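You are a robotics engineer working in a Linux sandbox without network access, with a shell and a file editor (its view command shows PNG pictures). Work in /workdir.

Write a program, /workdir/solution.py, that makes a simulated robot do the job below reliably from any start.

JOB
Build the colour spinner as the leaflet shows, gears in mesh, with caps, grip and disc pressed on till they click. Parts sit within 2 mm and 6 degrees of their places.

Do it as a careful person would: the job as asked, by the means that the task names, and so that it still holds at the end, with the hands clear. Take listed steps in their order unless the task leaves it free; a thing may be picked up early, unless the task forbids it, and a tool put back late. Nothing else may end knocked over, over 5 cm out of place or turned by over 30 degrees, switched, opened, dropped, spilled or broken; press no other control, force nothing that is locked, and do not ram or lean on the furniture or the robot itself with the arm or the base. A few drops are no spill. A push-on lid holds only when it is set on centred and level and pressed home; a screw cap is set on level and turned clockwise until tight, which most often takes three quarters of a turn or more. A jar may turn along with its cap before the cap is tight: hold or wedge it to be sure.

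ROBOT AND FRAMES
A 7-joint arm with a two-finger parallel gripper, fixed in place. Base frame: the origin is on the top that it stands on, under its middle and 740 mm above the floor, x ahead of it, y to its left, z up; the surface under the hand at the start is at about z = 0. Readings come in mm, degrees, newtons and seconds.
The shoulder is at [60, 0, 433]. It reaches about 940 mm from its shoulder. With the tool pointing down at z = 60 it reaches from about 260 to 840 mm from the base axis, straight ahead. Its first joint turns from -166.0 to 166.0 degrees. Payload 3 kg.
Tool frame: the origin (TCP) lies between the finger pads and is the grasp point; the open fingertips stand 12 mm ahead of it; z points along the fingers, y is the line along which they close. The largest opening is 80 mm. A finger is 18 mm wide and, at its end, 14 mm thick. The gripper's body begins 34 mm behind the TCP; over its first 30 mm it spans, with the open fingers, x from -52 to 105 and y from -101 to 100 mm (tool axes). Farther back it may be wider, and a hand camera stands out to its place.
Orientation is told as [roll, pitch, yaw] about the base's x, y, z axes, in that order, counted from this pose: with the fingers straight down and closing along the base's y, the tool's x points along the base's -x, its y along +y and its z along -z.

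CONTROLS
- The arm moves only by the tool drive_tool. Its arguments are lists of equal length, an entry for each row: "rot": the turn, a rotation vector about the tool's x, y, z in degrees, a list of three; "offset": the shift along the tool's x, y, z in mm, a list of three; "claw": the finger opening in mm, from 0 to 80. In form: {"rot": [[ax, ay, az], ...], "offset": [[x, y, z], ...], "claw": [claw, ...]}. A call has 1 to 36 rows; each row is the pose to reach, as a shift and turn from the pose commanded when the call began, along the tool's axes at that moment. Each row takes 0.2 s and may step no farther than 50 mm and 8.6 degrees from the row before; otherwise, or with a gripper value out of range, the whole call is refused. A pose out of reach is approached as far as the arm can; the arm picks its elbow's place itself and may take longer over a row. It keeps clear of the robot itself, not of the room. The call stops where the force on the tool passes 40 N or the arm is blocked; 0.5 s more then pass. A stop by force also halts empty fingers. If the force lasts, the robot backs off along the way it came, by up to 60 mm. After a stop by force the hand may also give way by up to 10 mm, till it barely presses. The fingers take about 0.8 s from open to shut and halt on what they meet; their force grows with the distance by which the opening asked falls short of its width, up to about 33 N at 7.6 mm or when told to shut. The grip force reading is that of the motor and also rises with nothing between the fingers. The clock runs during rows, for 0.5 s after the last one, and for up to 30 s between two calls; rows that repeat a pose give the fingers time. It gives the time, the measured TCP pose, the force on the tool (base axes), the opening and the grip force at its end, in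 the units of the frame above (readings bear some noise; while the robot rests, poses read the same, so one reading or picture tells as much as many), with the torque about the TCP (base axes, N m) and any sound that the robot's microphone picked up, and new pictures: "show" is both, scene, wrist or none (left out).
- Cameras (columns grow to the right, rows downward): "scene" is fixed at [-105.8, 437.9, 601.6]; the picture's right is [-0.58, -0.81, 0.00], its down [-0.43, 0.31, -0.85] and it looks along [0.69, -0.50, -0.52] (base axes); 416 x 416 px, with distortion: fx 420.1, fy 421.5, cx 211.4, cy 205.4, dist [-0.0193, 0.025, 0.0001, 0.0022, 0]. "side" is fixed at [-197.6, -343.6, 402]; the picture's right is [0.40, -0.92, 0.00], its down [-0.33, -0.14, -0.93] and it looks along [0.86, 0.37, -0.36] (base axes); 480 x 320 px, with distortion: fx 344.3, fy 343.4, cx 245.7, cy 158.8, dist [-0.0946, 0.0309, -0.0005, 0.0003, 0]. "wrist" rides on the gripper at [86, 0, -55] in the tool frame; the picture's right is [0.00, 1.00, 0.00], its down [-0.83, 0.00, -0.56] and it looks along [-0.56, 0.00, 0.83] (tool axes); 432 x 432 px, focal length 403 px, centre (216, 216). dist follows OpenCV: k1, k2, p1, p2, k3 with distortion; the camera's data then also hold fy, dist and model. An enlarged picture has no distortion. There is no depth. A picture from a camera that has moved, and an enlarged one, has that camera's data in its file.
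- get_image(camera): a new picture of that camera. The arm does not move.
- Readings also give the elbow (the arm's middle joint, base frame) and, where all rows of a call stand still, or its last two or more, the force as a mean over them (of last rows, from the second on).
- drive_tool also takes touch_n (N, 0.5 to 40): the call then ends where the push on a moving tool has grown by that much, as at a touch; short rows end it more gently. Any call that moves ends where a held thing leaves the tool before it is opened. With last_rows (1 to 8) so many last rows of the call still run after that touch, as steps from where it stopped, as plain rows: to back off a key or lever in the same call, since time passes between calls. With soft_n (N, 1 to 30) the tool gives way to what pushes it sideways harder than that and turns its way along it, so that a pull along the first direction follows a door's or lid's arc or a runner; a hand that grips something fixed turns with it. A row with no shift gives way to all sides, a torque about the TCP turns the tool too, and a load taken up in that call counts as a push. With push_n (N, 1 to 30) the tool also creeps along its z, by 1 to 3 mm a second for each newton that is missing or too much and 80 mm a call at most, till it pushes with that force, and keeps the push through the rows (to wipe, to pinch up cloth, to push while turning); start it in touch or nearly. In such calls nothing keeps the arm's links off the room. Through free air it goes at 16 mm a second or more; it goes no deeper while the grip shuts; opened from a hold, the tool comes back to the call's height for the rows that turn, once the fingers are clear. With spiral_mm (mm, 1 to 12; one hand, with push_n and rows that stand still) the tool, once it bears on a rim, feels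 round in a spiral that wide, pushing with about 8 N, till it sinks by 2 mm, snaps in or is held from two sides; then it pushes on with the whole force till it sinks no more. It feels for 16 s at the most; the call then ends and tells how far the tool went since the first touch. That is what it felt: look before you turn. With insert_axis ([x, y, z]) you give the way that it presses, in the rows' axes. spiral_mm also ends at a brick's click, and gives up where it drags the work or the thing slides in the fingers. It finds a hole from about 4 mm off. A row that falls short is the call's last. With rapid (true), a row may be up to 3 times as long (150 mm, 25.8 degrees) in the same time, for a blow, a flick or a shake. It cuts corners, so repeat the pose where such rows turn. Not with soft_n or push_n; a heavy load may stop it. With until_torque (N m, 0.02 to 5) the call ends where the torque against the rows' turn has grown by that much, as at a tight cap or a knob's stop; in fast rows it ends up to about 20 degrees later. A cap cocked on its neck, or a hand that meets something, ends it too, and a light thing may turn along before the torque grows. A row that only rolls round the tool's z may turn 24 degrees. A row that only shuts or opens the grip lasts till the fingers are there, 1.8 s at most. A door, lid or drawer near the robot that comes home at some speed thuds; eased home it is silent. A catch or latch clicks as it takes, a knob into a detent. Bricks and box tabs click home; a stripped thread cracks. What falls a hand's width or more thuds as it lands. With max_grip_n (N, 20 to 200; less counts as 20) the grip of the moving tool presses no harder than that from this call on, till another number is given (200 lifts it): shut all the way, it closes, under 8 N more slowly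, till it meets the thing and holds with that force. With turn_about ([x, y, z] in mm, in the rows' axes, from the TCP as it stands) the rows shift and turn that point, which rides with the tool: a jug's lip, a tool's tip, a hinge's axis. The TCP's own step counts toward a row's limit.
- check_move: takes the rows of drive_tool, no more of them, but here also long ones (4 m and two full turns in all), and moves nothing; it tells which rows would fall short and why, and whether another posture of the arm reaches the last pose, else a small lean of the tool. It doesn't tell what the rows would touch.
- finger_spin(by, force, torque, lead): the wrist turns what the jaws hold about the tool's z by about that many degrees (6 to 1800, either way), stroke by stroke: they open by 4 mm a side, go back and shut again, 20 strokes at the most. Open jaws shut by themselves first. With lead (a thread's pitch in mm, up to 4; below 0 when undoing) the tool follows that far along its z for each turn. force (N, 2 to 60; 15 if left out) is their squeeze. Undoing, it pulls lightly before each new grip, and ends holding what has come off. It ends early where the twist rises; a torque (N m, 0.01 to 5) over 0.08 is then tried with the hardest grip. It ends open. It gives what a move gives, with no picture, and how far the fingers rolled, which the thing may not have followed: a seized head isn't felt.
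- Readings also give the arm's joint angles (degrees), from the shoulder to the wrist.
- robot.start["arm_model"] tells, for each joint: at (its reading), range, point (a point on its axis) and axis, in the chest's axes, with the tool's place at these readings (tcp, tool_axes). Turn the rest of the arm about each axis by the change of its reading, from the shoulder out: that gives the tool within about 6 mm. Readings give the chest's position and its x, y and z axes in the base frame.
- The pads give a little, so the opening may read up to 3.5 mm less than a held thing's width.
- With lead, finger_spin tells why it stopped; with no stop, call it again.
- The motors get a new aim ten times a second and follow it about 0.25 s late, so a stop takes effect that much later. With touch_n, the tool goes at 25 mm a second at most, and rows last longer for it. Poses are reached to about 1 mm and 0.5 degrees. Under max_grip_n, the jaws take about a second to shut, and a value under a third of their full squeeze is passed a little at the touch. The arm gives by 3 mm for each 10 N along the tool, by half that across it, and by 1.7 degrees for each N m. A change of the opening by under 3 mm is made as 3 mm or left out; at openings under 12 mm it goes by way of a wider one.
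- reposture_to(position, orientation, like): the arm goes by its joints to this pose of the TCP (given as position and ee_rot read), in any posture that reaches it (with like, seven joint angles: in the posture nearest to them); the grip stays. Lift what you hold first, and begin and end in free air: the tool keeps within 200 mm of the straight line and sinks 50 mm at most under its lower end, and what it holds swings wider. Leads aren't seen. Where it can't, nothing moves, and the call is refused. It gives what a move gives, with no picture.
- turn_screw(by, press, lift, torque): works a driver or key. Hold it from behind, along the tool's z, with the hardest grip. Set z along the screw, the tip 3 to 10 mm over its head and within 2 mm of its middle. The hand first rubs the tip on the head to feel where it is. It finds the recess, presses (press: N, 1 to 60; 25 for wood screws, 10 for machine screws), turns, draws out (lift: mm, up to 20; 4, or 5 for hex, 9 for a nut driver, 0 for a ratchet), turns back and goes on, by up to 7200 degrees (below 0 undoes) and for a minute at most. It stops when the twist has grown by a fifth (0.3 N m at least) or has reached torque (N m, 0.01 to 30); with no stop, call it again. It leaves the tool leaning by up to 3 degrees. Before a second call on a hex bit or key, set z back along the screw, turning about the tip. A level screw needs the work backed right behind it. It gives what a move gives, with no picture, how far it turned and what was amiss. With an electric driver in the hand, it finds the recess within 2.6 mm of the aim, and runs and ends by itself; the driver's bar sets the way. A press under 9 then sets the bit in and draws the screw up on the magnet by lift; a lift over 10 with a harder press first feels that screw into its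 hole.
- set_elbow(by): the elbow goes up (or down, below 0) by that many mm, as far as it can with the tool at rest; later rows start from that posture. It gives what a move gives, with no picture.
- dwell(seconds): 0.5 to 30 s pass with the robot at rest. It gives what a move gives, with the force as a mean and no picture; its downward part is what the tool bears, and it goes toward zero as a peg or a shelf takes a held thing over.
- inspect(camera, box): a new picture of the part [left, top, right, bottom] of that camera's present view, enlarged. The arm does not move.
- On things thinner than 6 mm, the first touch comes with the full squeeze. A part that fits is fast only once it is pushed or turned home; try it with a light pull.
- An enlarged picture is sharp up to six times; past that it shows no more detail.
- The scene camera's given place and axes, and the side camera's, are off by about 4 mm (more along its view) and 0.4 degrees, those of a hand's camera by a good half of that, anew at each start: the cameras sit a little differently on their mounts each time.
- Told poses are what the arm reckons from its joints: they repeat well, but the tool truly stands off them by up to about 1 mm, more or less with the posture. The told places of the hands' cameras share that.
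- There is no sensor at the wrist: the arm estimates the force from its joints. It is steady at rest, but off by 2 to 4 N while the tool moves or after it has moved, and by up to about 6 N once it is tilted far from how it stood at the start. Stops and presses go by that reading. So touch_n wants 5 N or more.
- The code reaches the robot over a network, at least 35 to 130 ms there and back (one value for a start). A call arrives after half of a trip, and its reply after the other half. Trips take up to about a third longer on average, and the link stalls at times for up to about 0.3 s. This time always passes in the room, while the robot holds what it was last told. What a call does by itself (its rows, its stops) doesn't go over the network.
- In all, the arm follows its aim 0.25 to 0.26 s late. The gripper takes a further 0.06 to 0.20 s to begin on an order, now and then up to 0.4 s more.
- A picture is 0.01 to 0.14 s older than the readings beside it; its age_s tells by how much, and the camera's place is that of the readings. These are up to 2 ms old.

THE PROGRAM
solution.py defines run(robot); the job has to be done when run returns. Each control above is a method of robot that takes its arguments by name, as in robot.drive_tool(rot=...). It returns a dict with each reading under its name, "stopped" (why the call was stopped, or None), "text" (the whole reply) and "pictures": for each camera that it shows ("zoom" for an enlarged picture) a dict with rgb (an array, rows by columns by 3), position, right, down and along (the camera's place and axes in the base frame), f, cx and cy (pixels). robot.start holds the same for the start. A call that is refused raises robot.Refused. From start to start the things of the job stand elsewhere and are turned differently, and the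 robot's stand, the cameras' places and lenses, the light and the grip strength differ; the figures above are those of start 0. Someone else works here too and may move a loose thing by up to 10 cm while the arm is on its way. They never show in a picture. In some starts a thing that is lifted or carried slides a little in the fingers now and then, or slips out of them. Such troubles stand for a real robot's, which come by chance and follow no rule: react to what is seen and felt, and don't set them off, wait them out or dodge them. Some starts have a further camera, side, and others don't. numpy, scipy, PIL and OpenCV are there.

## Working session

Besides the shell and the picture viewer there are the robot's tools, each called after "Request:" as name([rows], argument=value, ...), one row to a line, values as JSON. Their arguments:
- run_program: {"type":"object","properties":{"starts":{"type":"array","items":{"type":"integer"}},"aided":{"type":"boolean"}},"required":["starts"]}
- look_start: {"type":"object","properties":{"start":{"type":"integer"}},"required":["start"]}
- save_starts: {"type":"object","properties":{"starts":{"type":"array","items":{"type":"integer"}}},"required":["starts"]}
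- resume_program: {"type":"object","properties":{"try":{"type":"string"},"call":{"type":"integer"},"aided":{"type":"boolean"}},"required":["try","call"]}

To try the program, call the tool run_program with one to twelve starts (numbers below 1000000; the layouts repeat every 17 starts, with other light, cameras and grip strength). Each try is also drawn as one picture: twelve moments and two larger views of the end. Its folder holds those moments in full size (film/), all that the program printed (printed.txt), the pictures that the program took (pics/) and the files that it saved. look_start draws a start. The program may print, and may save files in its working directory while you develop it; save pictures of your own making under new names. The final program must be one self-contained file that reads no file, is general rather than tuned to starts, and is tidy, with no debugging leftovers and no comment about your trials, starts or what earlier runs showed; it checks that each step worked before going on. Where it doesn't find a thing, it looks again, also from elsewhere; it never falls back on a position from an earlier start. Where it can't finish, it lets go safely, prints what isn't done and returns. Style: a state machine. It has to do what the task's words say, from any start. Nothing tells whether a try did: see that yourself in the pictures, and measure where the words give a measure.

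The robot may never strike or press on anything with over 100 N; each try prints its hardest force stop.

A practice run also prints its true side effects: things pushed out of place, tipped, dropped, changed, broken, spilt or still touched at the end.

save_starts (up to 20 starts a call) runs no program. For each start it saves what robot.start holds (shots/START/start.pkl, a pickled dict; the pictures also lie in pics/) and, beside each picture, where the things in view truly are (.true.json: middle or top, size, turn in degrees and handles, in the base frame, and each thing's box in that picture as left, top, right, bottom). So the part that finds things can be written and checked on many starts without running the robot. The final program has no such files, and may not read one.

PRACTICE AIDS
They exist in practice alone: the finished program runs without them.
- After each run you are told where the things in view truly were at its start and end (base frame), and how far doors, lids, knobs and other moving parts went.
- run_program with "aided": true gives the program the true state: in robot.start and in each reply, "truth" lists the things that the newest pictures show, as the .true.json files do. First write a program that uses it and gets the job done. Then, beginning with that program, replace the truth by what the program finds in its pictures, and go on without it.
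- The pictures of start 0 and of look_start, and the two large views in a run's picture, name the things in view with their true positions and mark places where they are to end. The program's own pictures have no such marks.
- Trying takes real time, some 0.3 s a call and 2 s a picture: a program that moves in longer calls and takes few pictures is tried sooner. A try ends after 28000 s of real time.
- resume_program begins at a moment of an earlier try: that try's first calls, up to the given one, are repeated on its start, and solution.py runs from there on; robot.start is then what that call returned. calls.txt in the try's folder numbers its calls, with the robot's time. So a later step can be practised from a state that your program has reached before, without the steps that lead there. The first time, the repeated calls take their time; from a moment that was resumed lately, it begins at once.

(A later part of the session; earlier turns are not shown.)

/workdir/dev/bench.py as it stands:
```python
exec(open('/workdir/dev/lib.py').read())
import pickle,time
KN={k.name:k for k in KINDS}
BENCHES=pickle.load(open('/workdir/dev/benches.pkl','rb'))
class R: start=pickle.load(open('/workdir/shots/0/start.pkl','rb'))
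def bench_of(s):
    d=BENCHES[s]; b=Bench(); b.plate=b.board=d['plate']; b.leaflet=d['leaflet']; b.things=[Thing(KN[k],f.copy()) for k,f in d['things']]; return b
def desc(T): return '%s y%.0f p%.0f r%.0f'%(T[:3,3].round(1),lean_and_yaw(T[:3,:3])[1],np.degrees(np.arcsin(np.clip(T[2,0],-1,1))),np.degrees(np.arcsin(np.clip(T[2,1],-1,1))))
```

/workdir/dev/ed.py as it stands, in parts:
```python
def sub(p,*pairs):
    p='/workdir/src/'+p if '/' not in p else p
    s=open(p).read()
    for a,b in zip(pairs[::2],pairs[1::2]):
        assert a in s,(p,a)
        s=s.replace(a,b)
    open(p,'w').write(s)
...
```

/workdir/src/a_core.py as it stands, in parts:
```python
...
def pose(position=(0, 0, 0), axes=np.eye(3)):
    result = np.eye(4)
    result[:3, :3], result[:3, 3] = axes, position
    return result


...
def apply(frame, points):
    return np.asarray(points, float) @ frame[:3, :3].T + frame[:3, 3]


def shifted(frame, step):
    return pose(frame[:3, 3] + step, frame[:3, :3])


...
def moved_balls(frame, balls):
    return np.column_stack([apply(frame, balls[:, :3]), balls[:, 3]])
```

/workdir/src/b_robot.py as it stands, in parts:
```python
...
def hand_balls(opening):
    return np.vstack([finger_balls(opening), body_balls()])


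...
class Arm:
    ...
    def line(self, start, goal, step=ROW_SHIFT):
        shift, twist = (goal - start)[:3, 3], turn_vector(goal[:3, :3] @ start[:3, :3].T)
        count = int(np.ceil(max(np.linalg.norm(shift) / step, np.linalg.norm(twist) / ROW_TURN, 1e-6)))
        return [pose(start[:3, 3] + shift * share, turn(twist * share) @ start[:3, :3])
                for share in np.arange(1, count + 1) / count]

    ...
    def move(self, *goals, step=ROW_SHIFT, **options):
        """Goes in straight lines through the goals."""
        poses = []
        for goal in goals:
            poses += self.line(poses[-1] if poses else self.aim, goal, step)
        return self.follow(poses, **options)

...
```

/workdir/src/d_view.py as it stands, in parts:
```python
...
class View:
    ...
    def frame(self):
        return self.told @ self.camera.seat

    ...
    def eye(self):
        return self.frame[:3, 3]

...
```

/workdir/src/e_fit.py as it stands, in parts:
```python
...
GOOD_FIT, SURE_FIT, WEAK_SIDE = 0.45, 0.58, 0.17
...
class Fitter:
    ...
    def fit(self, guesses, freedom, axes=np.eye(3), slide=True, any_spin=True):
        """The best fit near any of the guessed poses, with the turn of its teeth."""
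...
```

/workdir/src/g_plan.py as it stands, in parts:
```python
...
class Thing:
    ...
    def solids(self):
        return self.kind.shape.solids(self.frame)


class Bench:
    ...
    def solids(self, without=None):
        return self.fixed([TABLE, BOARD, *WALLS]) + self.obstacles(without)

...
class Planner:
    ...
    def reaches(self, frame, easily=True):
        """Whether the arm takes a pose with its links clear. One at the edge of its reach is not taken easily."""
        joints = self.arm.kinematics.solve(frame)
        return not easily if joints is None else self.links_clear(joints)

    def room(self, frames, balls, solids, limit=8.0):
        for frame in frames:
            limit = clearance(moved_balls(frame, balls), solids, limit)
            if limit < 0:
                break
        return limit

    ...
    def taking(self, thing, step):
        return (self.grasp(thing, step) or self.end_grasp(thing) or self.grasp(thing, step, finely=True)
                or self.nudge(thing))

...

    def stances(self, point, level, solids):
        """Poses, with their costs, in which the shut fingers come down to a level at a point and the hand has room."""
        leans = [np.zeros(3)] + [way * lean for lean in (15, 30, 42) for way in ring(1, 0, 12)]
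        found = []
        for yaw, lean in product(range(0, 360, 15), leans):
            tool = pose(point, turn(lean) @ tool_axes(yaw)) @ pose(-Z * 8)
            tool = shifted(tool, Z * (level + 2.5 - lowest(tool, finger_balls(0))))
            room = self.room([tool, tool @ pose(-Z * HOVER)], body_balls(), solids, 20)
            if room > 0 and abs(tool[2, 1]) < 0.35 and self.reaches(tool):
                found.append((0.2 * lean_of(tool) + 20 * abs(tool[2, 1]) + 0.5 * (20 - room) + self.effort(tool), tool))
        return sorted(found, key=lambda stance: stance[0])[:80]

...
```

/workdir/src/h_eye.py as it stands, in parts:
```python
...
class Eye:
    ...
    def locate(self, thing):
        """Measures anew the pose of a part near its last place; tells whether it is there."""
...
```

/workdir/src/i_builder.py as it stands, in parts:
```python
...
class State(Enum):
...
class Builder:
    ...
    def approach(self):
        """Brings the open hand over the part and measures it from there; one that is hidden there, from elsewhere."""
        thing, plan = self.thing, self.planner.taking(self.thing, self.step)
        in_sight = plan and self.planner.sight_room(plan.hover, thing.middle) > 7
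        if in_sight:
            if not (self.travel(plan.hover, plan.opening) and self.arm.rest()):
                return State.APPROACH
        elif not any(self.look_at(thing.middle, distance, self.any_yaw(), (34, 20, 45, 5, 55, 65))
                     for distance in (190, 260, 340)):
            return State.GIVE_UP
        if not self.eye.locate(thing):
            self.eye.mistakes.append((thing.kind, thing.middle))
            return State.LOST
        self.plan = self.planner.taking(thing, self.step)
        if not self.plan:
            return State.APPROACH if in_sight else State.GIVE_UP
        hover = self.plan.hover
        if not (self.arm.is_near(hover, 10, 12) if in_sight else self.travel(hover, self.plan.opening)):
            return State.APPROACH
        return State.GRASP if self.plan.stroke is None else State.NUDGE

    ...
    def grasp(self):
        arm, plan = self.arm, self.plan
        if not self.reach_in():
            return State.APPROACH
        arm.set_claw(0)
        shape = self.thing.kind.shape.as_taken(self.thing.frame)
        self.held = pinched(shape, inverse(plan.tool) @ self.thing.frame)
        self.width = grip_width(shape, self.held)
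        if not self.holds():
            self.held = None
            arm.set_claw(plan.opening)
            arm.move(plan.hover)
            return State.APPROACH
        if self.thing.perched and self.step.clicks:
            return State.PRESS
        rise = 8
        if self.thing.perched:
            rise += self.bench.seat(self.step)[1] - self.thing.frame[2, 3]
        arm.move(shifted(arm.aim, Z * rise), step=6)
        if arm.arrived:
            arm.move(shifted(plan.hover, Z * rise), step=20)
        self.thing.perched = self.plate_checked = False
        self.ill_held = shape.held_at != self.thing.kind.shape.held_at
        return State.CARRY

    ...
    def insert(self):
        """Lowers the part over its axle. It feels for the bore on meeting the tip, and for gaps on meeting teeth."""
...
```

```bash
cd /workdir && cat src/d_view.py src/e_fit.py
```

```text
# ---------------------------------------------------------------- pictures

def blurred(image, sigma):
    return cv2.GaussianBlur(image, (0, 0), sigma)


def sample(image, pixels, outside=None):
    pixels = pixels.astype(np.float32)
    border = dict(borderMode=cv2.BORDER_REPLICATE) if outside is None else dict(borderValue=(outside,) * 3)
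    return cv2.remap(image, pixels[..., 0], pixels[..., 1], cv2.INTER_LINEAR, **border)


def grid(frame, low, high, spacing, z):
    """Points on a level of a frame, as the rows (y) and columns (x) of a picture."""
    xs, ys = np.meshgrid(*[np.arange(a, b + spacing / 2, spacing) for a, b in zip(low, high)])
    return apply(frame, np.stack([xs, ys, np.full_like(xs, z)], -1))


class Camera:
    """What is learnt about the wrist camera: its true seat on its mount, and the colour that it gives the board."""

    def __init__(self):
        self.seat = np.eye(4)
        self.grey = np.full(3, 100, np.float32)


class View:
    """A picture of the wrist camera."""

    def __init__(self, picture, camera):
        left, _, right = np.linalg.svd(np.stack([picture[key] for key in ('right', 'down', 'along')], 1))
        self.told = pose(picture['position'], left @ right)
        self.camera, self.raw = camera, picture['rgb'].astype(np.float32)
        self.f, self.centre = picture['f'], np.array([picture['cx'], picture['cy']]) - 0.5
        self.size = np.array(self.raw.shape[1::-1])

    @property
    def frame(self):
        return self.told @ self.camera.seat

    @property
    def eye(self):
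        return self.frame[:3, 3]

    @property
    def rgb(self):
        return self.raw * (self.camera.grey[1] / self.camera.grey)

    def project(self, points):
        local = apply(inverse(self.frame), points)
        return self.centre + self.f * local[..., :2] / np.maximum(local[..., 2:], 1)

    def ray(self, pixels):
        return np.insert((np.asarray(pixels, float) - self.centre) / self.f, 2, 1, -1) @ self.frame[:3, :3].T

    def ground(self, pixels, z):
        ray = self.ray(pixels)
        return self.eye + ray * (z - self.eye[2]) / np.minimum(ray[..., 2:], -0.05)

    def scale(self, point):
        """Pixels per mm at a point."""
        return self.f / apply(inverse(self.frame), point)[2]

    def shows(self, pixels, margin=0):
        return ((pixels >= margin) & (pixels <= self.size - 1 - margin)).all(-1)

    def hidden(self, points, solids):
        """Which points lie behind one of the solids."""
        points = np.asarray(points, float)
        result = np.zeros(len(points), bool)
        ways = self.eye - points
        lengths = np.linalg.norm(ways, axis=1, keepdims=True)
        ways /= lengths
        for solid in solids:
            along = ((solid.middle - points) * ways).sum(1)
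            near = ~result & (np.linalg.norm(points + along[:, None] * ways - solid.middle, axis=1) < solid.reach)
            first, last = (np.clip(along[near] + side * solid.reach, 1.0, lengths[near, 0]) for side in (-1, 1))
            steps = np.linspace(first, last, 31).T[..., None] * ways[near, None]
            result[near] = solid.distance(points[near, None] + steps).min(1, initial=1) < 0
        return result


def hues_of(rgb):
    logs = np.log(rgb + 8)
    return logs - logs.mean(-1, keepdims=True)


def likeness(rgb, colour, grey=100.0):
    """How much each pixel looks like a part of that colour: above 0 where it does. Grey is the board's brightness."""
    logs = np.log((rgb + 8) / np.float32(grey + 8))
    red, blue = logs[..., 0] - logs[..., 1], logs[..., 2] - logs[..., 1]
    tint = 2 * np.maximum(np.hypot(red, blue) - 0.12, 0)
    if colour == 'white':
        return logs[..., 2] - tint
    if colour == 'black':
        return -logs.max(-1) - tint - 0.3
    if colour == 'rainbow':
        return logs.max(-1)
    hue, least = colour
    cos, sin = np.cos(np.radians(hue)), np.sin(np.radians(hue))
    along, across = red * cos + blue * sin, np.abs(blue * cos - red * sin)
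    return np.clip(along - least - 3 * np.maximum(across - 0.15 * along, 0), -0.5, 0.5)


# ---------------------------------------------------------------- the plate

def find_plate(view):
    """The plate's frame by its dark top and white marks, and how well they match (up to 1)."""
    spacing = 2.0
    points = grid(np.eye(4), (-96, -48), (96, 48), spacing / 4, 0)[..., :2]
    template = np.where((np.abs(points) < PLATE[1][:2]).all(-1), 0.0, 0.3)
    for middle, half, area in MARKS:
        template[(np.abs(points - middle) < half).all(-1)] = 1.2 * area / (4 * half[0] * half[1])
    template = cv2.resize(template.astype(np.float32), (97, 49), interpolation=cv2.INTER_AREA)
    bright = blurred(np.log(view.rgb.min(-1) + 8), 0.8)
    centre = view.ground(view.size / 2, PLATE_TOP) * (1, 1, 0)
    best = (0.0, None)
    for yaw in np.arange(0, 360, 3):
        points = grid(pose(centre, turn(Z * yaw)), (-340, -340), (340, 340), spacing, PLATE_TOP)
        pixels = view.project(points)
        scores = cv2.matchTemplate(sample(bright, pixels), template, cv2.TM_CCOEFF_NORMED)
        rows, columns = scores.shape
        inside = view.shows(pixels)
        scores *= inside[24:24 + rows, 4:4 + columns] & inside[24:24 + rows, 92:92 + columns]
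        _, score, _, (column, row) = cv2.minMaxLoc(scores)
        if score > best[0]:
            best = (score, pose(points[row + 24, column + 48] * (1, 1, 0), turn(Z * yaw)))
    return best


def see_marks(view, plate, slack, blockers=()):
    """The marks that the picture shows whole near where they should be: their places on the plate, and their pixels."""
    bright = np.log(view.rgb.min(-1) + 8)
    found = []
    for middle, half, area in MARKS:
        middle, reach = np.array(middle), np.array(half) + slack + 1
        points = grid(plate, middle - reach, middle + reach, 0.2, PLATE_TOP)
        pixels = view.project(points)
        patch = np.exp(sample(bright, pixels))
        low, high = np.percentile(patch, (20, 99.5))
        count, labels, stats, _ = cv2.connectedComponentsWithStats((patch > (low + high) / 2).astype(np.uint8))
        if count < 2 or high < 1.4 * low:
            continue
        # Glare and blur make a mark look larger, and the thin letters more so than the bar.
        likely, tolerance = (0.04, 0.12) if area > 100 else (0.16, 0.46)
        misfits = np.abs(np.log(stats[1:, 4] * 0.04 / area) - likely)
        blob = labels == 1 + misfits.argmin()
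        cut = blob[[0, -1]].any() or blob[:, [0, -1]].any()
        whole = not cut and view.shows(pixels[blob], 2).all() and not view.hidden(points[blob][::20], blockers).any()
        if whole and misfits.min() < tolerance:
            found.append((np.r_[middle, PLATE_TOP], view.project(points[blob].mean(0))))
    return found


def adjust(sightings, plate, camera=None):
    """The plate's frame that best explains the marks seen, and the misfit. Given the camera, its seat is found too."""
    def residuals(values):
        frame = plate @ pose(values[:3], turn(Z * values[3]))
        if camera:
            camera.seat = pose(values[4:7], turn(values[7:]))
        errors = [(view.project(apply(frame, place)) - pixel) / view.scale(frame[:3, 3])
                  for view, marks in sightings for place, pixel in marks]
        priors = [frame[2, 3] / 1.0, *(values[4:7] / 2.5), *(values[7:] / 0.3)] if camera else [values[2] / 0.02]
        return np.r_[np.ravel(errors) / 0.3, values[:2] / 20, values[3] / 4, priors]

    solution = least_squares(residuals, np.zeros(10 if camera else 4), loss='soft_l1')
    misfit = 0.3 * float(np.percentile(np.abs(residuals(solution.x)[:-len(solution.x)]), 80))
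    return plate @ pose(solution.x[:3], turn(Z * solution.x[3])), misfit


def board_grey(view, plate):
    """The colour of the board as the picture has it, or as it was learnt if the picture shows too little of it."""
    pixels = view.project(grid(plate, BOARD[0][:2] + 8, BOARD[1][:2] - 8, 4, BOARD_TOP))
    colours = sample(view.raw, pixels)[view.shows(pixels)]
    return np.median(colours, axis=0) if len(colours) > pixels[..., 0].size / 5 else view.camera.grey


# ---------------------------------------------------------------- fitting a part's outline to a picture

INNER, OUTER, HOLE = range(3)
CHANCE = 0.25
GOOD_FIT, SURE_FIT, WEAK_SIDE = 0.45, 0.58, 0.17
# The likely shifts and turns of a part that rests on a level top, and of one that leans on something.
LEVEL, LEANING = (5, 5, 0.15, 0.3, 0.3, 10), (5, 5, 4, 6, 6, 10)


@dataclass
class Outline:
    """Points of a part's visible edges, their outward normals in the picture, and the sorts of these edges."""
    points: np.ndarray
    normals: np.ndarray
    sorts: np.ndarray


@dataclass
class Fit:
    """A fitted pose, with the mean evidence on its outline (quality) and on the weakest side of its silhouette.

    Merit also grows with the outline's length. Contrast tells how much more its inside has the part's colour.
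    """
    frame: np.ndarray
    quality: float = 0.0
    merit: float = 0.0
    weakest: float = 0.0
    contrast: float = 0.0

    @property
    def credible(self):
        return self.quality > (GOOD_FIT if self.contrast > 0.1 else SURE_FIT)


def best_of(fits):
    return max(fits, key=lambda fit: fit.merit)


def spun(frame, angle):
    return frame @ pose(axes=turn(Z * angle))


def outline(shape, frame, view, density, blockers=()):
    """The edges that a part at this pose shows, with so many points to a length of its size."""
    eye = apply(inverse(frame), view.eye)
    pieces = [piece for piece in shape.pieces if piece.facing * unit(eye - piece.corners[0])[2] >= 0.15 * piece.hole]
    pieces.sort(key=lambda piece: (-abs(eye[2] - piece.level), -gap(piece.corners.mean(0), eye)))
    middle = apply(frame, shape.middle)
    centre, zoom = view.project(middle), 150 / (shape.size * view.scale(middle))
    corners = np.vstack([piece.corners for piece in pieces])
    pixels = (view.project(apply(frame, corners)) - centre) * zoom + 200
    canvas = np.zeros((400, 400), np.uint8)
    segments, first = [], 0
    for number, piece in enumerate(pieces, 1):
        last = first + len(piece.corners)
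        hull = first + cv2.convexHull(pixels[first:last].astype(np.float32), returnPoints=False)[:, 0]
        cv2.fillConvexPoly(canvas, np.round(pixels[hull] * 16).astype(np.int32), number, shift=4)
        segments += [(start, end, number, piece.hole) for start, end in zip(hull, np.roll(hull, -1))]
        first = last
    segments = np.array(segments)
    lengths = np.linalg.norm(pixels[segments[:, 1]] - pixels[segments[:, 0]], axis=1) + 1e-9
    marks = np.arange(0.5, lengths.sum() - 0.5, 150 / density)
    chosen = np.searchsorted(np.cumsum(lengths), marks)
    starts, ends, owners, holes = segments[chosen].T
    share = ((marks - np.cumsum(lengths)[chosen]) / lengths[chosen] + 1)[:, None]
    points, spots = [values[starts] * (1 - share) + values[ends] * share for values in (corners, pixels)]
    normals = (pixels[ends] - pixels[starts])[:, ::-1] * (1, -1) / lengths[chosen, None]

    def drawn(offset):
        columns, rows = np.clip(np.round(spots + offset * normals), 0, 399).astype(int).T
        return canvas[rows, columns]

    keep = (drawn(-1.5) <= owners) & (drawn(2.5) < owners) & view.shows((spots - 200) / zoom + centre, 4)
    keep[keep] = ~view.hidden(apply(frame, points[keep]), blockers)
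    sorts = np.where(holes, HOLE, np.where(drawn(2.5), INNER, OUTER))
    return Outline(points[keep], normals[keep], sorts[keep])


def slopes(view, kind, sigma):
    """The steps across and down the picture: of its three channels, as shares, and of its likeness to the part."""
    sigma, rgb = max(sigma, 0.8), view.rgb
    layers = np.dstack([blurred(rgb, sigma), 2 * blurred(likeness(blurred(rgb, sigma), kind.colour), 2 * sigma)])
    levels = np.dstack([blurred(rgb, 6 * sigma) + 12, np.ones_like(rgb[..., 0])])
    return [cv2.Sobel(layers, -1, *order, scale=2.5 * np.hypot(sigma, 1.3) / 8) / levels for order in ((1, 0), (0, 1))]


def evidence(across, down, normals, sorts):
    """Evidence for edges, and the steps across them.

    A silhouette has the part's colour on its inside, and a hole is darker than its rim.
    """
    cos, sin = normals[..., :1], normals[..., 1:]
    normal, along = across * cos + down * sin, down * cos - across * sin
    step = np.linalg.norm(normal[..., :3], axis=-1)
    edge = np.maximum(step - 0.8 * np.linalg.norm(along[..., :3], axis=-1), 0)
    edge /= edge + 0.12
    signed = normal / (np.abs(normal) + np.abs(along) + 0.12)
    return np.choose(sorts, [0.8 * edge, edge * (0.55 - 0.55 * signed[..., 3]), signed[..., :3].mean(-1)]), step


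class Fitter:
    """Fits one kind of part, expected within slack mm of a spot, to a picture."""

    def __init__(self, view, kind, spot, slack, blockers=()):
        self.view, self.shape, self.blockers = view, kind.shape, blockers
        self.scale = view.scale(spot)
        self.slopes, self.likeness = slopes(view, kind, 0.12 * self.scale), likeness(blurred(view.rgb, 1), kind.colour)
        cell = max(0.3, kind.shape.size / 45)
        self.stride, self.span = cell * self.scale, int(slack / cell) + 1
        ticks = [np.arange(-self.span, size / self.stride + self.span + 1) * self.stride for size in view.size]
        cells = np.stack(np.meshgrid(*ticks), -1)
        across, down = [sample(layer, cells, 0) for layer in slopes(view, kind, self.stride)]
        maps = np.array([[evidence(across, down, normal[:2], sort)[0] for normal in ring(1, 0, 16)]
                         for sort in (INNER, OUTER, HOLE)], np.float32)
        self.windows = np.lib.stride_tricks.sliding_window_view(maps, (2 * self.span + 1,) * 2, (2, 3))

    def slide(self, guess):
        """Slides the outline of a guessed pose over the picture, at the same height, to where it fits best."""
        line = outline(self.shape, guess, self.view, 9, self.blockers)
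        if len(line.points) < 12:
            return Fit(guess)
        columns, rows = np.round(self.view.project(apply(guess, line.points)) / self.stride).astype(int).T
        ways = np.round(np.arctan2(line.normals[:, 1], line.normals[:, 0]) * 8 / np.pi).astype(int) % 16
        _, quality, _, cell = cv2.minMaxLoc(self.windows[line.sorts, ways, rows, columns].mean(0))
        middle = apply(guess, self.shape.middle)
        moved = self.view.ground(self.view.project(middle) + (np.array(cell) - self.span) * self.stride, middle[2])
        return Fit(shifted(guess, moved - middle), quality, (quality - CHANCE) * len(line.points))

    def profile(self, frame, line, offsets):
        pixels = self.view.project(apply(frame, line.points))[:, None] + offsets[:, None] * line.normals[:, None]
        across, down = [sample(layer, pixels, 0) for layer in self.slopes]
        return evidence(across, down, line.normals[:, None], line.sorts[:, None])

    def score(self, frame):
        line = outline(self.shape, frame, self.view, 25, self.blockers)
        if len(line.points) < 30:
            return Fit(frame)
        strength = self.profile(frame, line, np.array([-0.08, 0, 0.08]) * self.scale)[0].max(1)
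        outer, pixels = line.sorts == OUTER, self.view.project(apply(frame, line.points))
        facing = np.maximum(ring(1, 0, 16)[:, :2] @ line.normals.T, 0) * outer
        sides = facing @ strength / np.maximum(facing.sum(1), 0.5 * facing.sum(1).max() + 1)
        inside, outside = sample(self.likeness, pixels + np.multiply.outer((-1.5, 1.5), self.scale * line.normals))
        contrast = (inside - outside) @ outer / max(outer.sum(), 1)
        return Fit(frame, strength.mean(), (strength.mean() - CHANCE) * len(line.points), sides.min(), contrast)

    def grain(self, frame):
        """How well the shading on the wall of a lying part runs along its axis, from -1 to 1."""
        axis, middle = frame[:3, 2], apply(frame, self.shape.middle)
        side = unit(np.cross(axis, self.view.eye - middle))
        wall = ring(self.shape.radius, 0, 36)[4:15, :2] @ np.array([side, np.cross(side, axis)])
        stations = np.outer(np.linspace(-0.3, 0.3, 7) * self.shape.height, axis)
        pixels = self.view.project(middle + wall[:, None] + stations)
        cos, sin = unit(self.view.project(middle + axis) - self.view.project(middle))
        across, down = [sample(layer, pixels, 0)[..., :3] for layer in self.slopes]
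        lengthwise, crosswise = np.abs(across * cos + down * sin).mean(), np.abs(down * cos - across * sin).mean()
        return float((crosswise - lengthwise) / (crosswise + lengthwise + 0.02))

    def wrong_face(self, frame):
        """Whether the face that the picture shows contradicts a pose of the disc, of which only the top is coloured."""
        facing = unit(self.view.eye - apply(frame, self.shape.middle)) @ frame[:3, 2]
        points = apply(frame, ring(0.6 * self.shape.radius, self.shape.height * (facing > 0)))
        seen = ~self.view.hidden(points, self.blockers)
        if abs(facing) < 0.15 or seen.mean() < 0.5:
            return False
        hues = hues_of(sample(self.view.rgb, self.view.project(points[None, seen]))[0])
        coloured = np.percentile(np.linalg.norm(hues - np.median(hues, 0), axis=1), 70) > 0.3
        return coloured != (facing > 0)

    def refine(self, first, freedom, axes=np.eye(3)):
        """Settles a pose on the nearest edges. Freedom holds the likely shifts and turns along the axes."""
        middle = apply(first, self.shape.middle)
        spread = np.r_[freedom, 10.0 if self.shape.pitch else 1e-3]

        def posed(values):
            values = values * spread
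            rotation = turn(axes @ values[3:6]) @ first[:3, :3] @ turn(Z * values[6])
            return pose(middle + axes @ values[:3] - rotation @ self.shape.middle, rotation)

        values = np.zeros(7)
        for reach in (1.2, 0.8, 0.5, 0.35, 0.25):
            line = outline(self.shape, posed(values), self.view, 25, self.blockers)
            if len(line.points) < 30:
                return Fit(first)
            offsets = np.linspace(-reach, reach, 25)
            strength, step = self.profile(posed(values), line, offsets * self.scale)
            strength *= (step >= np.roll(step, 1, 1)) & (step > np.roll(step, -1, 1)) & (np.abs(offsets) < reach)
            peak = (strength * (1 - 0.4 * (offsets / reach) ** 2)).argmax(1)
            weights = np.maximum(strength[np.arange(len(peak)), peak], 0) * 2800 / len(peak)
            pixels = [self.view.project(apply(posed(values + 1e-3 * step), line.points)) for step in np.eye(8, 7)]
            rates = ((pixels[:7] - pixels[7]) * line.normals).sum(-1) / (1e-3 * self.scale)
            change = np.zeros(7)
            for width in (reach, reach / 2, reach / 3):
                trusted = rates * weights / (1 + ((offsets[peak] - change @ rates) / width) ** 2)
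                change = np.linalg.solve(trusted @ rates.T + np.eye(7), trusted @ offsets[peak] - values)
            values += change
        return self.score(posed(values))

    def fit(self, guesses, freedom, axes=np.eye(3), slide=True, any_spin=True):
        """The best fit near any of the guessed poses, with the turn of its teeth."""
        pitch, period = self.shape.pitch, self.shape.period
        if pitch:
            guesses = [spun(guess, pitch * share) for guess in guesses for share in (0, 1 / 3, -1 / 3)]
        starts = sorted(((self.slide(guess), guess) for guess in guesses), key=lambda start: -start[0].merit)[:3]
        best = best_of(self.refine(fit.frame if slide else guess, freedom, axes) for fit, guess in starts)
        if any_spin and pitch and period > pitch and best.merit > 0:
            best = best_of(self.score(spun(best.frame, angle)) for angle in np.arange(0, period, pitch))
            best = self.refine(best.frame, freedom, axes)
        return best


def centred(shape, middle, axes):
    return pose(middle - axes @ shape.middle, axes)


def fit_loose(view, kind, spot, bench, slack, blockers=(), known=None):
    """Fits a part that rests on some top, upright or otherwise, near the ray through a spot. It may be a known one."""
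    shape, fitter = kind.shape, Fitter(view, kind, spot, slack, blockers)
    last_axis = known.frame[:3, 2] if known else Z

    def lying_merit(fit):
        return fit.merit * (1 + 0.2 * fitter.grain(fit.frame) + 0.04 * fit.frame[:3, 2] @ last_axis)

    attitudes = [([np.eye(3)], shape.height / 2, 1.0), ([turn(X * 180)], shape.height / 2, 0.75),
                 ([turn(Z * yaw) @ turn(Y * shape.lies[0]) for yaw in range(0, 360, 15)], shape.lies[1], 1.0)]
    fits = [Fit(centred(shape, spot, np.eye(3)))]
    for (turns, height, odds), level in product(attitudes, bench.levels(spot, known)):
        middle = view.ground(view.project(spot), level + height)
        if bench.bears(middle, level, slack + 5, known):
            fit = fitter.fit([centred(shape, middle, axes) for axes in turns], LEVEL)
            if len(turns) > 1 and len(shape.tiers) == 1:
                middle, axes = apply(fit.frame, shape.middle), fit.frame[:3, :3]
                others = [fitter.refine(centred(shape, middle, turn(Z * yaw) @ axes), LEVEL)
                          for yaw in (90, 180, 270)]
                fit = max([fit] + others, key=lying_merit)
            rests = bench.bears(apply(fit.frame, shape.middle), level, 4, known)
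            fits.append(replace(fit, merit=fit.merit * odds * (1.0 if rests else 0.7)))
    if shape.pitch or best_of(fits).quality < SURE_FIT:
        for first in sorted(fits, key=lambda fit: -fit.merit)[:2]:
            middle, axes = apply(first.frame, shape.middle), first.frame[:3, :3]
            leans = [turn(way * lean) @ axes for way in ring(1, 0, 8) for lean in (12, 24, 36)] + [axes]
            fit = fitter.fit([centred(shape, middle, lean) for lean in leans], LEANING)
            fits.append(replace(fit, merit=fit.merit * (0.85 if fit.frame[2, 2] > -0.7 else 0.65)))
    best = best_of(fits)
    if kind is COLOUR_DISC and fitter.wrong_face(best.frame):
        return fitter.refine(best.frame @ pose(2 * shape.middle, turn(X * 180)), LEANING)
    return best
```

```bash
cd /workdir && ls runs | tail -5 && ls runs/*048* | head -30; d=$(ls -d runs/*048*176* 2>/dev/null | head -1); echo $d; tail -60 $d/log.txt | cut -c1-220; sed -n 325,340p src/g_plan.py
```

```text
048_start183
048_start184
048_start185
048_start186
048_start188
runs/048_start176:
calls.txt
film
film.png
log.txt
pics
printed.txt
solution.py
views.pkl

runs/048_start177:
calls.txt
film
film.png
log.txt
pics
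printed.txt
solution.py
views.pkl

runs/048_start178:
calls.txt
film
film.png
log.txt
pics
printed.txt
solution.py
views.pkl

runs/048_start176
   v63 held axle cap q0.80 moved [-0.5 -0.2  1. ] turned [0.5 0.4 0.2]  0.4s
   plate moved 0.65 0.52 0.00deg
   v65 sight axle tip q0.83 True
   plan fitting [444.  -59.7  88.7] y-32 p20 r1 c0 0.0s
> INSERT #331 t484 cpu129 
   #335 drive {'touch_n': 16.0} t489 [443.2, -59.4, 88.0] F [-1.9, -1.6, -0.3] op 12.9 heard: snap
> PRESS #335 t489 cpu129 
> VERIFY #338 t493 cpu129 
   plate moved -0.75 -0.65 0.03deg
   v66 upright axle cap q0.79 [51.9  0.  70.8] tilt0.2 spin-161.4  0.2s
> NEXT_STEP #343 t496 cpu129 
> APPROACH #343 t496 cpu129 crank grip on the crank gear
   plan grasp [474.   61.8  29. ] y38 p60 r-0 c95 0.4s
   #344 set_e {'by': 150} t498 [481.1, -10.3, 140.9] F [0.5, 0.8, -0.2] op 79.8 out of reach, approached as far as the arm can: row 1
   v67 loose crank grip q0.81 [  37.6 -107.6   19.3] tilt90.1 spin-141.9  0.4s
   plan grasp [468.   55.4  27.2] y38 p55 r-0 c94 0.4s
> APPROACH #348 t505 cpu131 crank grip on the crank gear
   plan grasp [468.   55.4  27.2] y38 p55 r-0 c94 0.4s
   v68 loose crank grip q0.84 [  37.6 -107.6   19.3] tilt90.1 spin-141.9  0.5s
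   plan grasp [468.   55.4  27.2] y38 p55 r-0 c94 0.5s
> GRASP #352 t509 cpu132 
   #354 drive {'touch_n': 8} t514 [467.8, 55.6, 27.2] F [-1.4, 1.7, -0.3] op 28.5 
   #357 drive {} t517 [503.1, 84.1, 66.7] F [-1.3, 1.3, -0.7] op 0.0 stopped in row 3: the held thing left the tool; the commanded pose is now the measured one
> CARRY #357 t517 cpu132 
   plan fitting None 0.0s
   plan setting_down [424.5  40.   27.3] y68 p-23 r0 c38 0.7s
> LOST #357 t517 cpu133 
> SEARCH #357 t517 cpu133 
   v69 loose crank grip q0.39 [ 43.9 -41.   60.8] tilt94.4 spin179.3  2.2s
   v70 loose crank grip q0.00 [-98.5 -67.3  14.3] tilt0.0 spin180.0  1.7s
   v71 loose crank grip q0.49 [ 93.2 -32.7  65.4] tilt80.4 spin-179.4  2.2s
   v72 loose crank grip q0.29 [-102.6  -68.2   19.2] tilt90.0 spin-106.1  1.3s
   v73 loose crank grip q0.33 [-117.   -91.4   30.2] tilt90.0 spin90.1  1.0s
   v74 loose crank grip q0.41 [-91.4  27.3  29.2] tilt90.0 spin-0.1  1.4s
   v75 loose crank grip q0.49 [ -6.8 -37.8  19.6] tilt89.3 spin95.1  2.2s
   v76 loose crank grip q0.37 [ 50.9 -49.9  68.3] tilt87.6 spin94.1  2.1s
   v77 loose crank grip q0.32 [ 56.8 -40.1  29.2] tilt90.0 spin91.4  1.8s
   v78 loose crank grip q0.37 [ 24.8 -27.   68.3] tilt92.1 spin-91.2  2.0s
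   v79 loose crank grip q0.34 [ -8.2 -39.9  29.2] tilt90.0 spin89.5  2.1s
   v80 loose crank grip q0.41 [-110.5  -80.3   19.2] tilt90.0 spin178.9  1.1s
   v81 loose crank grip q0.55 [-64.5  32.1  19.3] tilt91.3 spin179.6  1.1s
   v82 loose crank grip q0.41 [-10.4 -40.9  27.5] tilt76.1 spin89.6  1.5s
   v83 loose crank grip q0.52 [123.3  67.5  -3.3] tilt75.7 spin176.6  1.0s
   v84 loose crank grip q0.47 [118.9  64.8  10. ] tilt105.3 spin90.3  1.1s
   v85 loose crank grip q0.59 [204.5  67.2  -5.2] tilt87.6 spin179.7  1.0s
> NEXT_STEP #446 t611 cpu163 
> APPROACH #446 t611 cpu163 crank grip on the crank gear
   plan grasp None 5.9s
   plan end_grasp None 1.8s
   plan grasp None 11.7s
   plan nudge None 26.5s
   #447 set_e {'by': 150} t644 [308.9, -216.6, 256.2] F [-0.3, 1.1, -0.2] op 79.4 out of reach, approached as far as the arm can: row 1
   v86 loose crank grip q0.46 [113.8  63.2 -12.1] tilt34.4 spin-175.4  0.7s
   plan grasp None 11.5s
   plan end_grasp None 0.0s
   plan grasp None 18.0s
   plan nudge None 26.0s
> GIVE_UP #451 t648 cpu265 
> FINISH #451 t648 cpu265 
> END #453 t679 cpu265 
        for yaw, slant in product(yaws, slants):
            axes = tool_axes(yaw, CAMERA_SLANT - high - slant)
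            camera = pose(axes=axes) @ CAMERA_MOUNT @ pose(axes=turn(X * high))
            frame = pose(target - camera[:3, 3] - distance * camera[:3, 2], axes)
            options.append((abs(slant - slants[0]) + 0.05 * abs(wrap(yaw - yaws[0])) + self.effort(frame), frame))
        return cheapest(options, check)

    # -- taking a part

    def taking(self, thing, step):
        return (self.grasp(thing, step) or self.end_grasp(thing) or self.grasp(thing, step, finely=True)
                or self.nudge(thing))

    def grasp(self, thing, step, supposed=None, finely=False):
        """A grasp from which the part can be fitted, or else stood up, or else laid down in a better place.
```

```bash
cd /workdir && cat dev/tail.py dev/build.sh; cat dev/t_rand.py; cat dev/an.py
```

```text
# ---- development only
import pickle, time, traceback
_L=open('log.txt','w'); _VIEWS=[]; _B=[None]
np.set_printoptions(precision=1,suppress=True,linewidth=200)
def angle_between(a,b): return float(np.linalg.norm(swing(a,b)))
def log(*a): print(*a,file=_L,flush=True)
def _d(T): return '%s y%.0f p%.0f r%.0f'%(T[:3,3],lean_and_yaw(T[:3,:3])[1],np.degrees(np.arcsin(np.clip(T[2,0],-1,1))),np.degrees(np.arcsin(np.clip(T[2,1],-1,1))))
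def _p(T):
    P=_B[0].bench.plate; F=inverse(P)@T; return '%s tilt%.1f spin%.1f'%(F[:3,3],angle_between(F[:3,2],Z),heading(F[:3,0] if F[2,2]>.7 else F[:3,2]))
class _Robot:
    def __init__(s,r): s.r=r; s.start=r.start; s.Refused=r.Refused; s.n=0; s.truth=[]
    def __getattr__(s,name):
        def call(**k):
            s.n+=1
            try: r=getattr(s.r,name)(**k)
            except s.r.Refused as e: log('   REFUSED',s.n,name,e); raise
            if name=='check_move':
                t=r if isinstance(r,str) else r['text']
                if 'would fall short' in t: log('   CHECK',s.n,t[:300])
                return r
            s.truth=r.get('truth',s.truth)
            if name in('get_image','inspect'): return r
            ex=[l for l in r['text'].split('\n') if l.split(':')[0] not in('time','position','ee_rot','contact_force','moment','opening','grasp_force','joint angles','elbow','chest position','chest axes','mean force','stops so far') and not l.startswith('joints allow')]
            o={a:b for a,b in k.items() if a not in('rot','offset','claw','insert_axis')}
            if ex or (o and name!='dwell'): log('   #%d'%s.n,name[:5],o,'t%.0f'%r['time'],r['position'],'F',r['contact_force'],'op',r['opening'],' | '.join(e[:170].replace('the force on the tool changed by as much as was asked; the commanded pose now lies on the row\'s line, as far along as the tool got','touch') for e in ex))
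            return r
        return call
def _wrap(cls,name,after):
    f=getattr(cls,name)
    def g(s,*a,**k):
        t=time.process_time(); r=f(s,*a,**k); after(s,r,a,time.process_time()-t); return r
    setattr(cls,name,g)
def _state(s,r,a,t): log('>',r.name,'#%d t%.0f cpu%.0f'%(s.arm.robot.n,s.arm.reply['time'],time.process_time()),s.step if r is State.APPROACH else '')
for _s in State:
    if _s is not State.END: _wrap(Builder,_s.name.lower(),_state)
_wrap(Builder,'travel',lambda s,r,a,t: r or log('   TRAVEL FAILED',_d(a[0]),'at',_d(s.arm.at),s.arm.reply['joint angles']))
def _tw(s,r,a,t):
    j=s.arm.kinematics.solve(s.arm.at)
    if r and (j is None or np.abs(j-s.arm.joints).max()>95): log('   TWISTED',_d(s.arm.at),np.round(s.arm.joints),j)
_wrap(Builder,'travel',_tw)
for _n in('arc_crossing','lifted_crossing'): _wrap(Planner,_n,lambda s,r,a,t,n=_n: r and log('   ROUTE',n,_d(a[0]),'>',_d(a[1])))
for _n in('grasp','fitting','setting_down','end_grasp','nudge'):
    _wrap(Planner,_n,lambda s,r,a,t,n=_n: len(a)>(2 if n=='grasp' else 3) or log('   plan',n,r and (_d(r.tool)+' c%.0f'%r.cost),'%.1fs'%t))
_zoom=Eye.zoom
def _z(s,*a):
    v=_zoom(s,*a); s.last=v; return v
Eye.zoom=_z
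def _keep(s,tag,kind,frame,q,**k):
    v=s.last; n=len(_VIEWS); _VIEWS.append(dict(tag=tag,kind=kind.name,frame=frame,q=q,raw=v.raw.astype(np.uint8),told=v.told,f=v.f,centre=v.centre,at=s.arm.at,opening=s.arm.opening,plate=s.bench.plate,seat=s.camera.seat,gains=s.camera.grey[1]/s.camera.grey,things=[(t.kind.name,t.frame) for t in s.bench.things],**k))
    tr=''
    if frame is not None:
        m=apply(frame,kind.shape.middle); c=[np.array(t['centre'])-m for t in s.arm.robot.truth if 'centre' in t and (t['name']==kind.name or t['name']=='double gear' and kind.shape is DOUBLE_GEAR)]
        if c: tr='truth-fit %s'%min(c,key=np.linalg.norm)
    return 'v%d %s %s q%.2f'%(n,tag,kind.name,q),tr
def _a(s,r,a,t): h,tr=_keep(s,'loose',a[0],r.frame,r.quality,spot=a[1],slack=a[2]); log('  ',h,_p(r.frame),tr,'%.1fs'%t)
_wrap(Eye,'fit_loose',_a)
def _b(s,r,a,t): h,tr=_keep(s,'upright',a[0].kind,r.frame,r.quality,guess=a[0].frame,rise=a[1]); log('  ',h,_p(r.frame),tr,'%.1fs'%t)
_wrap(Eye,'fit_upright',_b)
def _l(s,r,a,t): h,tr=_keep(s,'level',a[0].kind,r.frame,r.quality,guess=a[0].frame); a[1]==3 or log('  ',h,_p(r.frame),tr,'%.1fs'%t)
_wrap(Eye,'fit_level',_l)
_Q=[None]
_wrap(Fitter,'fit',lambda s,r,a,t:_Q.__setitem__(0,r))
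def _c(s,r,a,t):
    h,tr=_keep(s,'held',a[0].kind,_Q[0].frame if r is None else s.last.told@inverse(CAMERA_MOUNT)@r,_Q[0].quality,guess=a[1]); g=a[0].kind.shape.grasp_point
    log('  ',h,'none' if r is None else 'moved %s turned %s'%(apply(r,g)-apply(a[1],g),swing(a[1][:3,2],r[:3,2])),tr,'%.1fs'%t)
_wrap(Eye,'fit_held',_c)
def _e(s,r,a,t):
    k=s.bench.fitted(a[0].mate).kind if a[0].mate and a[0].clicks else AXLE_TIP
    h,tr=_keep(s,'sight',k,_Q[0].frame,_Q[0].quality); log('  ',h,r)
_wrap(Eye,'sight',_e)
_wrap(Eye,'track_plate',lambda s,r,a,t: r or log('  ',_keep(s,'PLATE NOT TRACKED',AXLE_TIP,None,0)))
_mp=Bench.move_plate
def _m(s,f): d=inverse(s.plate)@f; log('   plate moved %.2f %.2f %.2fdeg'%(d[0,3],d[1,3],heading(d[:3,0]))); _mp(s,f)
Bench.move_plate=_m
def run(robot):
    b=_B[0]=Builder(_Robot(robot))
    try: b.run()
    except Exception: traceback.print_exc(limit=-3,file=_L); print('CRASH',traceback.format_exc()[-300:])
    finally:
        _L.flush(); pickle.dump(dict(views=_VIEWS,plate=b.bench.plate,leaflet=b.bench.leaflet),open('views.pkl','wb'))
#!/bin/bash
cd /workdir; cat src/*.py > solution.py; [ "$1" = final ] || cat dev/tail.py >> solution.py; [ -n "$2" ] && cat $2 >> solution.py; python3 -m py_compile solution.py && rm -rf __pycache__
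exec(open('/workdir/dev/bench.py').read())
LAY=pickle.load(open('/workdir/dev/layouts.pkl','rb'))
def real_bench(s):
    P,Lf,th=LAY[s]; b=Bench(); b.plate=b.board=P; b.leaflet=Lf; b.things=[Thing(KN[k],f.copy()) for k,f in th]; return b
def rand_bench(seed):
    if seed<17: return real_bench(seed)
    rg=np.random.default_rng(seed); b=Bench(); P=b.plate=b.board=LAY[rg.integers(17)][0]
    s=rg.integers(17); b.leaflet=P@inverse(LAY[s][0])@LAY[s][1]
    for kind in KINDS:
        for n in range(kind.count):
            for _ in range(500):
                P0,_l,th=LAY[rg.integers(17)]; c=[f for k,f in th if k==kind.name]; c.sort(key=lambda f:(inverse(P0)@f)[0,3]); F=inverse(P0)@c[n]; sh=kind.shape
                m=apply(F,sh.middle); fixed=kind in (COLOUR_DISC,YELLOW_GEAR)
                if not fixed: m[:2]+=rg.uniform(-25,25,2)
                lying=F[2,2]<.5 or (not sh.flat and rg.random()<.06)
                w=apply(P,m); lv=b.support(w)
                if lv>P[2,3]+15 or (b.support(w,sh.radius*.8)!=b.support(w,-sh.radius*.8)) or m[1]<-182: continue
                ax=turn(Z*rg.uniform(0,360))@(turn(Y*sh.lies[0]) if lying else np.eye(3))
                fr=centred(sh,np.r_[w[:2],lv+(sh.lies[1] if lying else sh.height/2)],ax)
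                bl=moved_balls(shifted(fr,Z),sh.balls)
                if not fixed and (clearance(bl,b.obstacles())<6 or clearance(bl,[b.tall_solids()[-1]])<14 or clearance(bl,b.parts())<18 or clearance(bl,[Solid.box(np.eye(4),(-300,-131,-10),(150,217,102))])<0): continue
                if not fixed and any(gap(w,apply(P,q))<sh.size+42 for q in ((-110,-97,0),(260,10,0))): continue
                b.things.append(Thing(kind,fr)); break
            else: raise Exception(kind.name)
    return b
def sim(s):
    b=rand_bench(s); arm=Arm(R); pl=Planner(arm,b); out=[]; T0=time.process_time(); notes=[]
    stat=Counter()
    def route(goal,balls,solids):
        used=['d']
        for n in ('joint_crossing','arc_crossing','lifted_crossing'):
            setattr(pl,n,lambda *a,n=n,**k:(k or used.append(n[0]),getattr(Planner,n)(pl,*a,**k))[1])
        r=next(pl.routes(goal,balls,solids),None); stat[used[-1] if r else 'none']+=1
        if r:
            stat['rows']+=len(r); P=[arm.aim]+r
            assert max(distance_between(x,y) for x,y in zip(P,P[1:]))<49 and max(turn_between(x,y) for x,y in zip(P,P[1:]))<8.5
            arm.joints=arm.kinematics.solve(goal)
        return r
    for st in STEPS:
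        th=min(b.loose(st.kind),key=lambda t:gap(t.middle,b.plate[:3,3])); p=None; tag=''; m0=apply(inverse(b.plate),th.middle).round(); w0=th.middle.round()
        for n in range(10):
            g=pl.taking(th,st)
            if g is None: tag+='?'; break
            if pl.sight_room(g.hover,th.middle)<=7:
                tag+='v' if any(pl.viewpoint(th.middle,d,np.arange(0,360,30),(34,20,45,5,55,65)) for d in (190,260,340)) else 'V'
            if route(g.hover,hand_balls(round(g.opening)),b.solids()) is None: tag+='r'; pl.failed.append(g.hover); continue
            arm.aim=g.hover
            if g.stroke is not None: th.frame=shifted(th.frame,g.stroke*.95); th.frame=shifted(th.frame,Z*(b.support(th.middle)-lowest(th.frame,th.kind.shape.balls))); tag+='N'; continue
            sh=th.kind.shape.as_taken(th.frame); held=pinched(sh,inverse(g.tool)@th.frame); arm.opening=grip_width(sh,held)-1
            p=pl.fitting(th,held,st) or pl.setting_down(th,held,st)
            if not p: tag+='P'; break
            if route(p.hover,hand_balls(20),b.solids(th)) is None: tag+='R'
            arm.aim=p.hover; F=p.tool@held
            if p.final: th.frame=F; tag+='.'; break
            th.frame=settled(th.kind.shape,F); tag+='D'
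        bad=not tag.endswith('.') or any(c in tag for c in 'VrR')
        if bad: notes.append('%s board%s base%s tilt%.0f'%(th.kind.name,m0[:2],w0[:2],angle_between(th.frame[:3,2],Z)))
        th.frame=spun(b.seat(st)[0],heading((inverse(b.plate)@th.frame)[:,0]) if not th.kind.shape.cranked else 0); th.step=st; out.append(tag); pl.failed.clear()
    return '%s %s %s %.0fs %s'%('BAD' if notes else 'ok ',s,' '.join(out),time.process_time()-T0,'; '.join(notes))+' '+str(dict(stat))
if __name__=='__main__':
    from multiprocessing import Pool
    a=sys.argv[1:]; seeds=range(*map(int,a[0].split('-'))) if '-' in a[0] else list(map(int,a))
    for l in Pool(2).imap(sim,seeds): print(l,flush=True)
#!/usr/bin/env python3
"""an.py run-number... : terse summary of runs"""
import sys,glob,re,os
SH={'CHECK_CRANK':'K','TURN_CRANK':'T','NUDGE':'N','APPROACH':'a','GRASP':'g','CARRY':'c','INSERT':'i','VERIFY':'v','PRESS':'p','SET_DOWN':'D','LOST':'L','SEARCH':'S','GIVE_UP':'!','FINISH':'F','END':'','NEXT_STEP':' ','FIND_PLATE':'f','CALIBRATE':'k','SURVEY':'u'}
args=[a for a in sys.argv[1:] if not a.startswith('-')]; verbose='-q' not in sys.argv
nums=[]
for a in args:
    if '-' in a: x,y=a.split('-'); nums+=range(int(x),int(y)+1)
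    else: nums.append(int(a))
for n in nums:
    for d in glob.glob('/workdir/runs/%03d_*'%n):
        if not os.path.exists(d+'/log.txt'): print(os.path.basename(d),'no log'); continue
        L=open(d+'/log.txt').read().split('\n'); seq=''; notes=[]; step=''; last=''
        for l in L:
            l=l.strip()
            if l.startswith('>'):
                w=l.split(); seq+=SH.get(w[1],w[1]); last=' '.join(w[2:5])
                if w[1]=='APPROACH': step=' '.join(w[5:7])+w[-1][-1:]
                continue
            m=re.search(r' q(\d\.\d\d)',l); bad=False
            if re.search(r'REFUSED|DROP|ROUTE|hardest|passed its|CHECK|NO ROUTE|NOT TRACKED|Traceback|Error|spiral|thud|blocked|force passed|left the',l): bad=True
            if m and re.search(r'held|upright|sight',l) and (float(m[1])<0.5 or 'False' in l or 'none' in l): bad=True
            mm=re.match(r'plate moved (\S+) (\S+) (\S+)deg',l)
            if mm and (abs(float(mm[1]))+abs(float(mm[2]))>2.5 or abs(float(mm[3]))>1): bad=True
            if "touch_n': 8" in l and 'touch' in l.split('op')[-1]: bad=True
            mm=re.search(r'moved \[(.*?)\] turned \[(.*?)\]',l)
            if mm and (max(abs(float(x)) for x in mm[1].split())>2.5 or max(abs(float(x)) for x in mm[2].split())>4): bad=True
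            if bad: notes.append('    %s| %s'%(step,re.sub(r' +',' ',l).replace('drive ','').replace("'",'')[:150]))
        print(os.path.basename(d),last,seq.replace('agciv','.').replace('agcipv',':').replace(' ','_').replace('._','.').replace(':_',':'))
        if verbose: print('\n'.join(notes[:14]+['    +%d more'%(len(notes)-14)]*(len(notes)>14))) if notes else None
```

```bash
cd /workdir && cat > /tmp/e49.py <<'EOF'
import sys; sys.path.insert(0,'/workdir/dev')
from ed import *
sub('src/g_plan.py','''    def stances(self, point, level, solids):''','''    def way_out(self, thing, held, back):
        """Where the hand goes with a part that it has taken: straight up if there is room, or else to the given pose."""
        arm, top = self.arm, shifted(self.arm.aim, Z * 40)
        balls = np.vstack([hand_balls(round(arm.opening)), moved_balls(held, thing.kind.shape.balls)])
        free = self.room(arm.line(arm.aim, top, 5), balls, self.bench.solids(thing)) > 4
        return top if free and self.reaches(top) else back

    def stances(self, point, level, solids):''')
sub('src/i_builder.py','''            arm.move(shifted(plan.hover, Z * rise), step=20)
''','''            arm.move(self.planner.way_out(self.thing, self.held, shifted(plan.hover, Z * rise)), step=20)
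''','''        if not self.eye.locate(thing):
            self.eye.mistakes.append((thing.kind, thing.middle))
            return State.LOST
        self.plan = self.planner.taking(thing, self.step)
        if not self.plan:
            return State.APPROACH if in_sight else State.GIVE_UP
''','''        found = self.eye.locate(thing)
        self.plan = self.planner.taking(thing, self.step) if found else None
        if not self.plan:
            if found and (in_sight or thing.quality > SURE_FIT):
                return State.APPROACH if in_sight else State.GIVE_UP
            self.eye.mistakes.append((thing.kind, thing.middle))
            return State.LOST
''')
sub('src/e_fit.py','''            fits.append(replace(fit, merit=fit.merit * (0.85 if fit.frame[2, 2] > -0.7 else 0.65)))
''','''            if apply(fit.frame, shape.balls[:, :3])[:, 2].min() > bench.board[2, 3] - 5:
                fits.append(replace(fit, merit=fit.merit * (0.85 if fit.frame[2, 2] > -0.7 else 0.65)))
''')
EOF
cat dev/ed.py; python3 /tmp/e49.py && diff -r src /tmp/src_bak_048; cat dev/t_regress.py; cat dev/bench.py
```

```text
def sub(p,*pairs):
    p='/workdir/src/'+p if '/' not in p else p
    s=open(p).read()
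    for a,b in zip(pairs[::2],pairs[1::2]):
        assert a in s,(p,a)
        s=s.replace(a,b)
    open(p,'w').write(s)
def between(p,a,b,new):
    p='/workdir/src/'+p if '/' not in p else p
    s=open(p).read(); i=s.index(a); j=s.index(b,i) if b else len(s); open(p,'w').write(s[:i]+new+s[j:])
diff -r src/e_fit.py /tmp/src_bak_048/e_fit.py
244,245c244
<             if apply(fit.frame, shape.balls[:, :3])[:, 2].min() > bench.board[2, 3] - 5:
<                 fits.append(replace(fit, merit=fit.merit * (0.85 if fit.frame[2, 2] > -0.7 else 0.65)))
---
>             fits.append(replace(fit, merit=fit.merit * (0.85 if fit.frame[2, 2] > -0.7 else 0.65)))
diff -r src/g_plan.py /tmp/src_bak_048/g_plan.py
451,457d450
<     def way_out(self, thing, held, back):
<         """Where the hand goes with a part that it has taken: straight up if there is room, or else to the given pose."""
<         arm, top = self.arm, shifted(self.arm.aim, Z * 40)
<         balls = np.vstack([hand_balls(round(arm.opening)), moved_balls(held, thing.kind.shape.balls)])
<         free = self.room(arm.line(arm.aim, top, 5), balls, self.bench.solids(thing)) > 4
<         return top if free and self.reaches(top) else back
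< 
diff -r src/i_builder.py /tmp/src_bak_048/i_builder.py
243,247c243
<         found = self.eye.locate(thing)
<         self.plan = self.planner.taking(thing, self.step) if found else None
<         if not self.plan:
<             if found and (in_sight or thing.quality > SURE_FIT):
<                 return State.APPROACH if in_sight else State.GIVE_UP
---
>         if not self.eye.locate(thing):
249a246,248
>         self.plan = self.planner.taking(thing, self.step)
>         if not self.plan:
>             return State.APPROACH if in_sight else State.GIVE_UP
285c284
<             arm.move(self.planner.way_out(self.thing, self.held, shifted(plan.hover, Z * rise)), step=20)
---
>             arm.move(shifted(plan.hover, Z * rise), step=20)
exec(open("/workdir/dev/refit.py").read().rsplit("\nif __n"+"ame__",1)[0])
def one(d):
    D=run_views(d); out=[]; c=0
    for n,r in enumerate(D['views']):
        if r['tag']!='loose': continue
        k=KN[r['kind']]; v,f=refit(D,r); c+=1
        new=f.credible and (r['slack']==8 or f.weakest>WEAK_SIDE); old=r['q']>GOOD_FIT
        dm=np.linalg.norm(apply(f.frame,k.shape.middle)-apply(r['frame'],k.shape.middle)); a=f.frame[:3,2]@r['frame'][:3,2]; da=np.degrees(np.arccos(min(1,abs(a) if k.shape.reversible else a)))
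        if new!=old or (old and (dm>1 or da>3)): out.append('%s v%d %s %s q%.2f>%.2f w%.2f c%.2f moved %.1f turned %.0f'%(d,n,r['kind'],'locate' if r['slack']==8 else 'scan',r['q'],f.quality,f.weakest,f.contrast,dm,da))
    return '%s: %d fits\n'%(d,c)+''.join('   '+o+'\n' for o in out)
if __name__=='__main__':
    from multiprocessing import Pool
    ds=[p.split('/')[-2] for p in sorted(glob.glob('/workdir/runs/%s_*/views.pkl'%sys.argv[1])) if 'start135' not in p]
    for o in Pool(2).imap_unordered(one,ds): print(o,end='',flush=True)
exec(open('/workdir/dev/lib.py').read())
import pickle,time
KN={k.name:k for k in KINDS}
BENCHES=pickle.load(open('/workdir/dev/benches.pkl','rb'))
class R: start=pickle.load(open('/workdir/shots/0/start.pkl','rb'))
def bench_of(s):
    d=BENCHES[s]; b=Bench(); b.plate=b.board=d['plate']; b.leaflet=d['leaflet']; b.things=[Thing(KN[k],f.copy()) for k,f in d['things']]; return b
def desc(T): return '%s y%.0f p%.0f r%.0f'%(T[:3,3].round(1),lean_and_yaw(T[:3,:3])[1],np.degrees(np.arcsin(np.clip(T[2,0],-1,1))),np.degrees(np.arcsin(np.clip(T[2,1],-1,1))))
```

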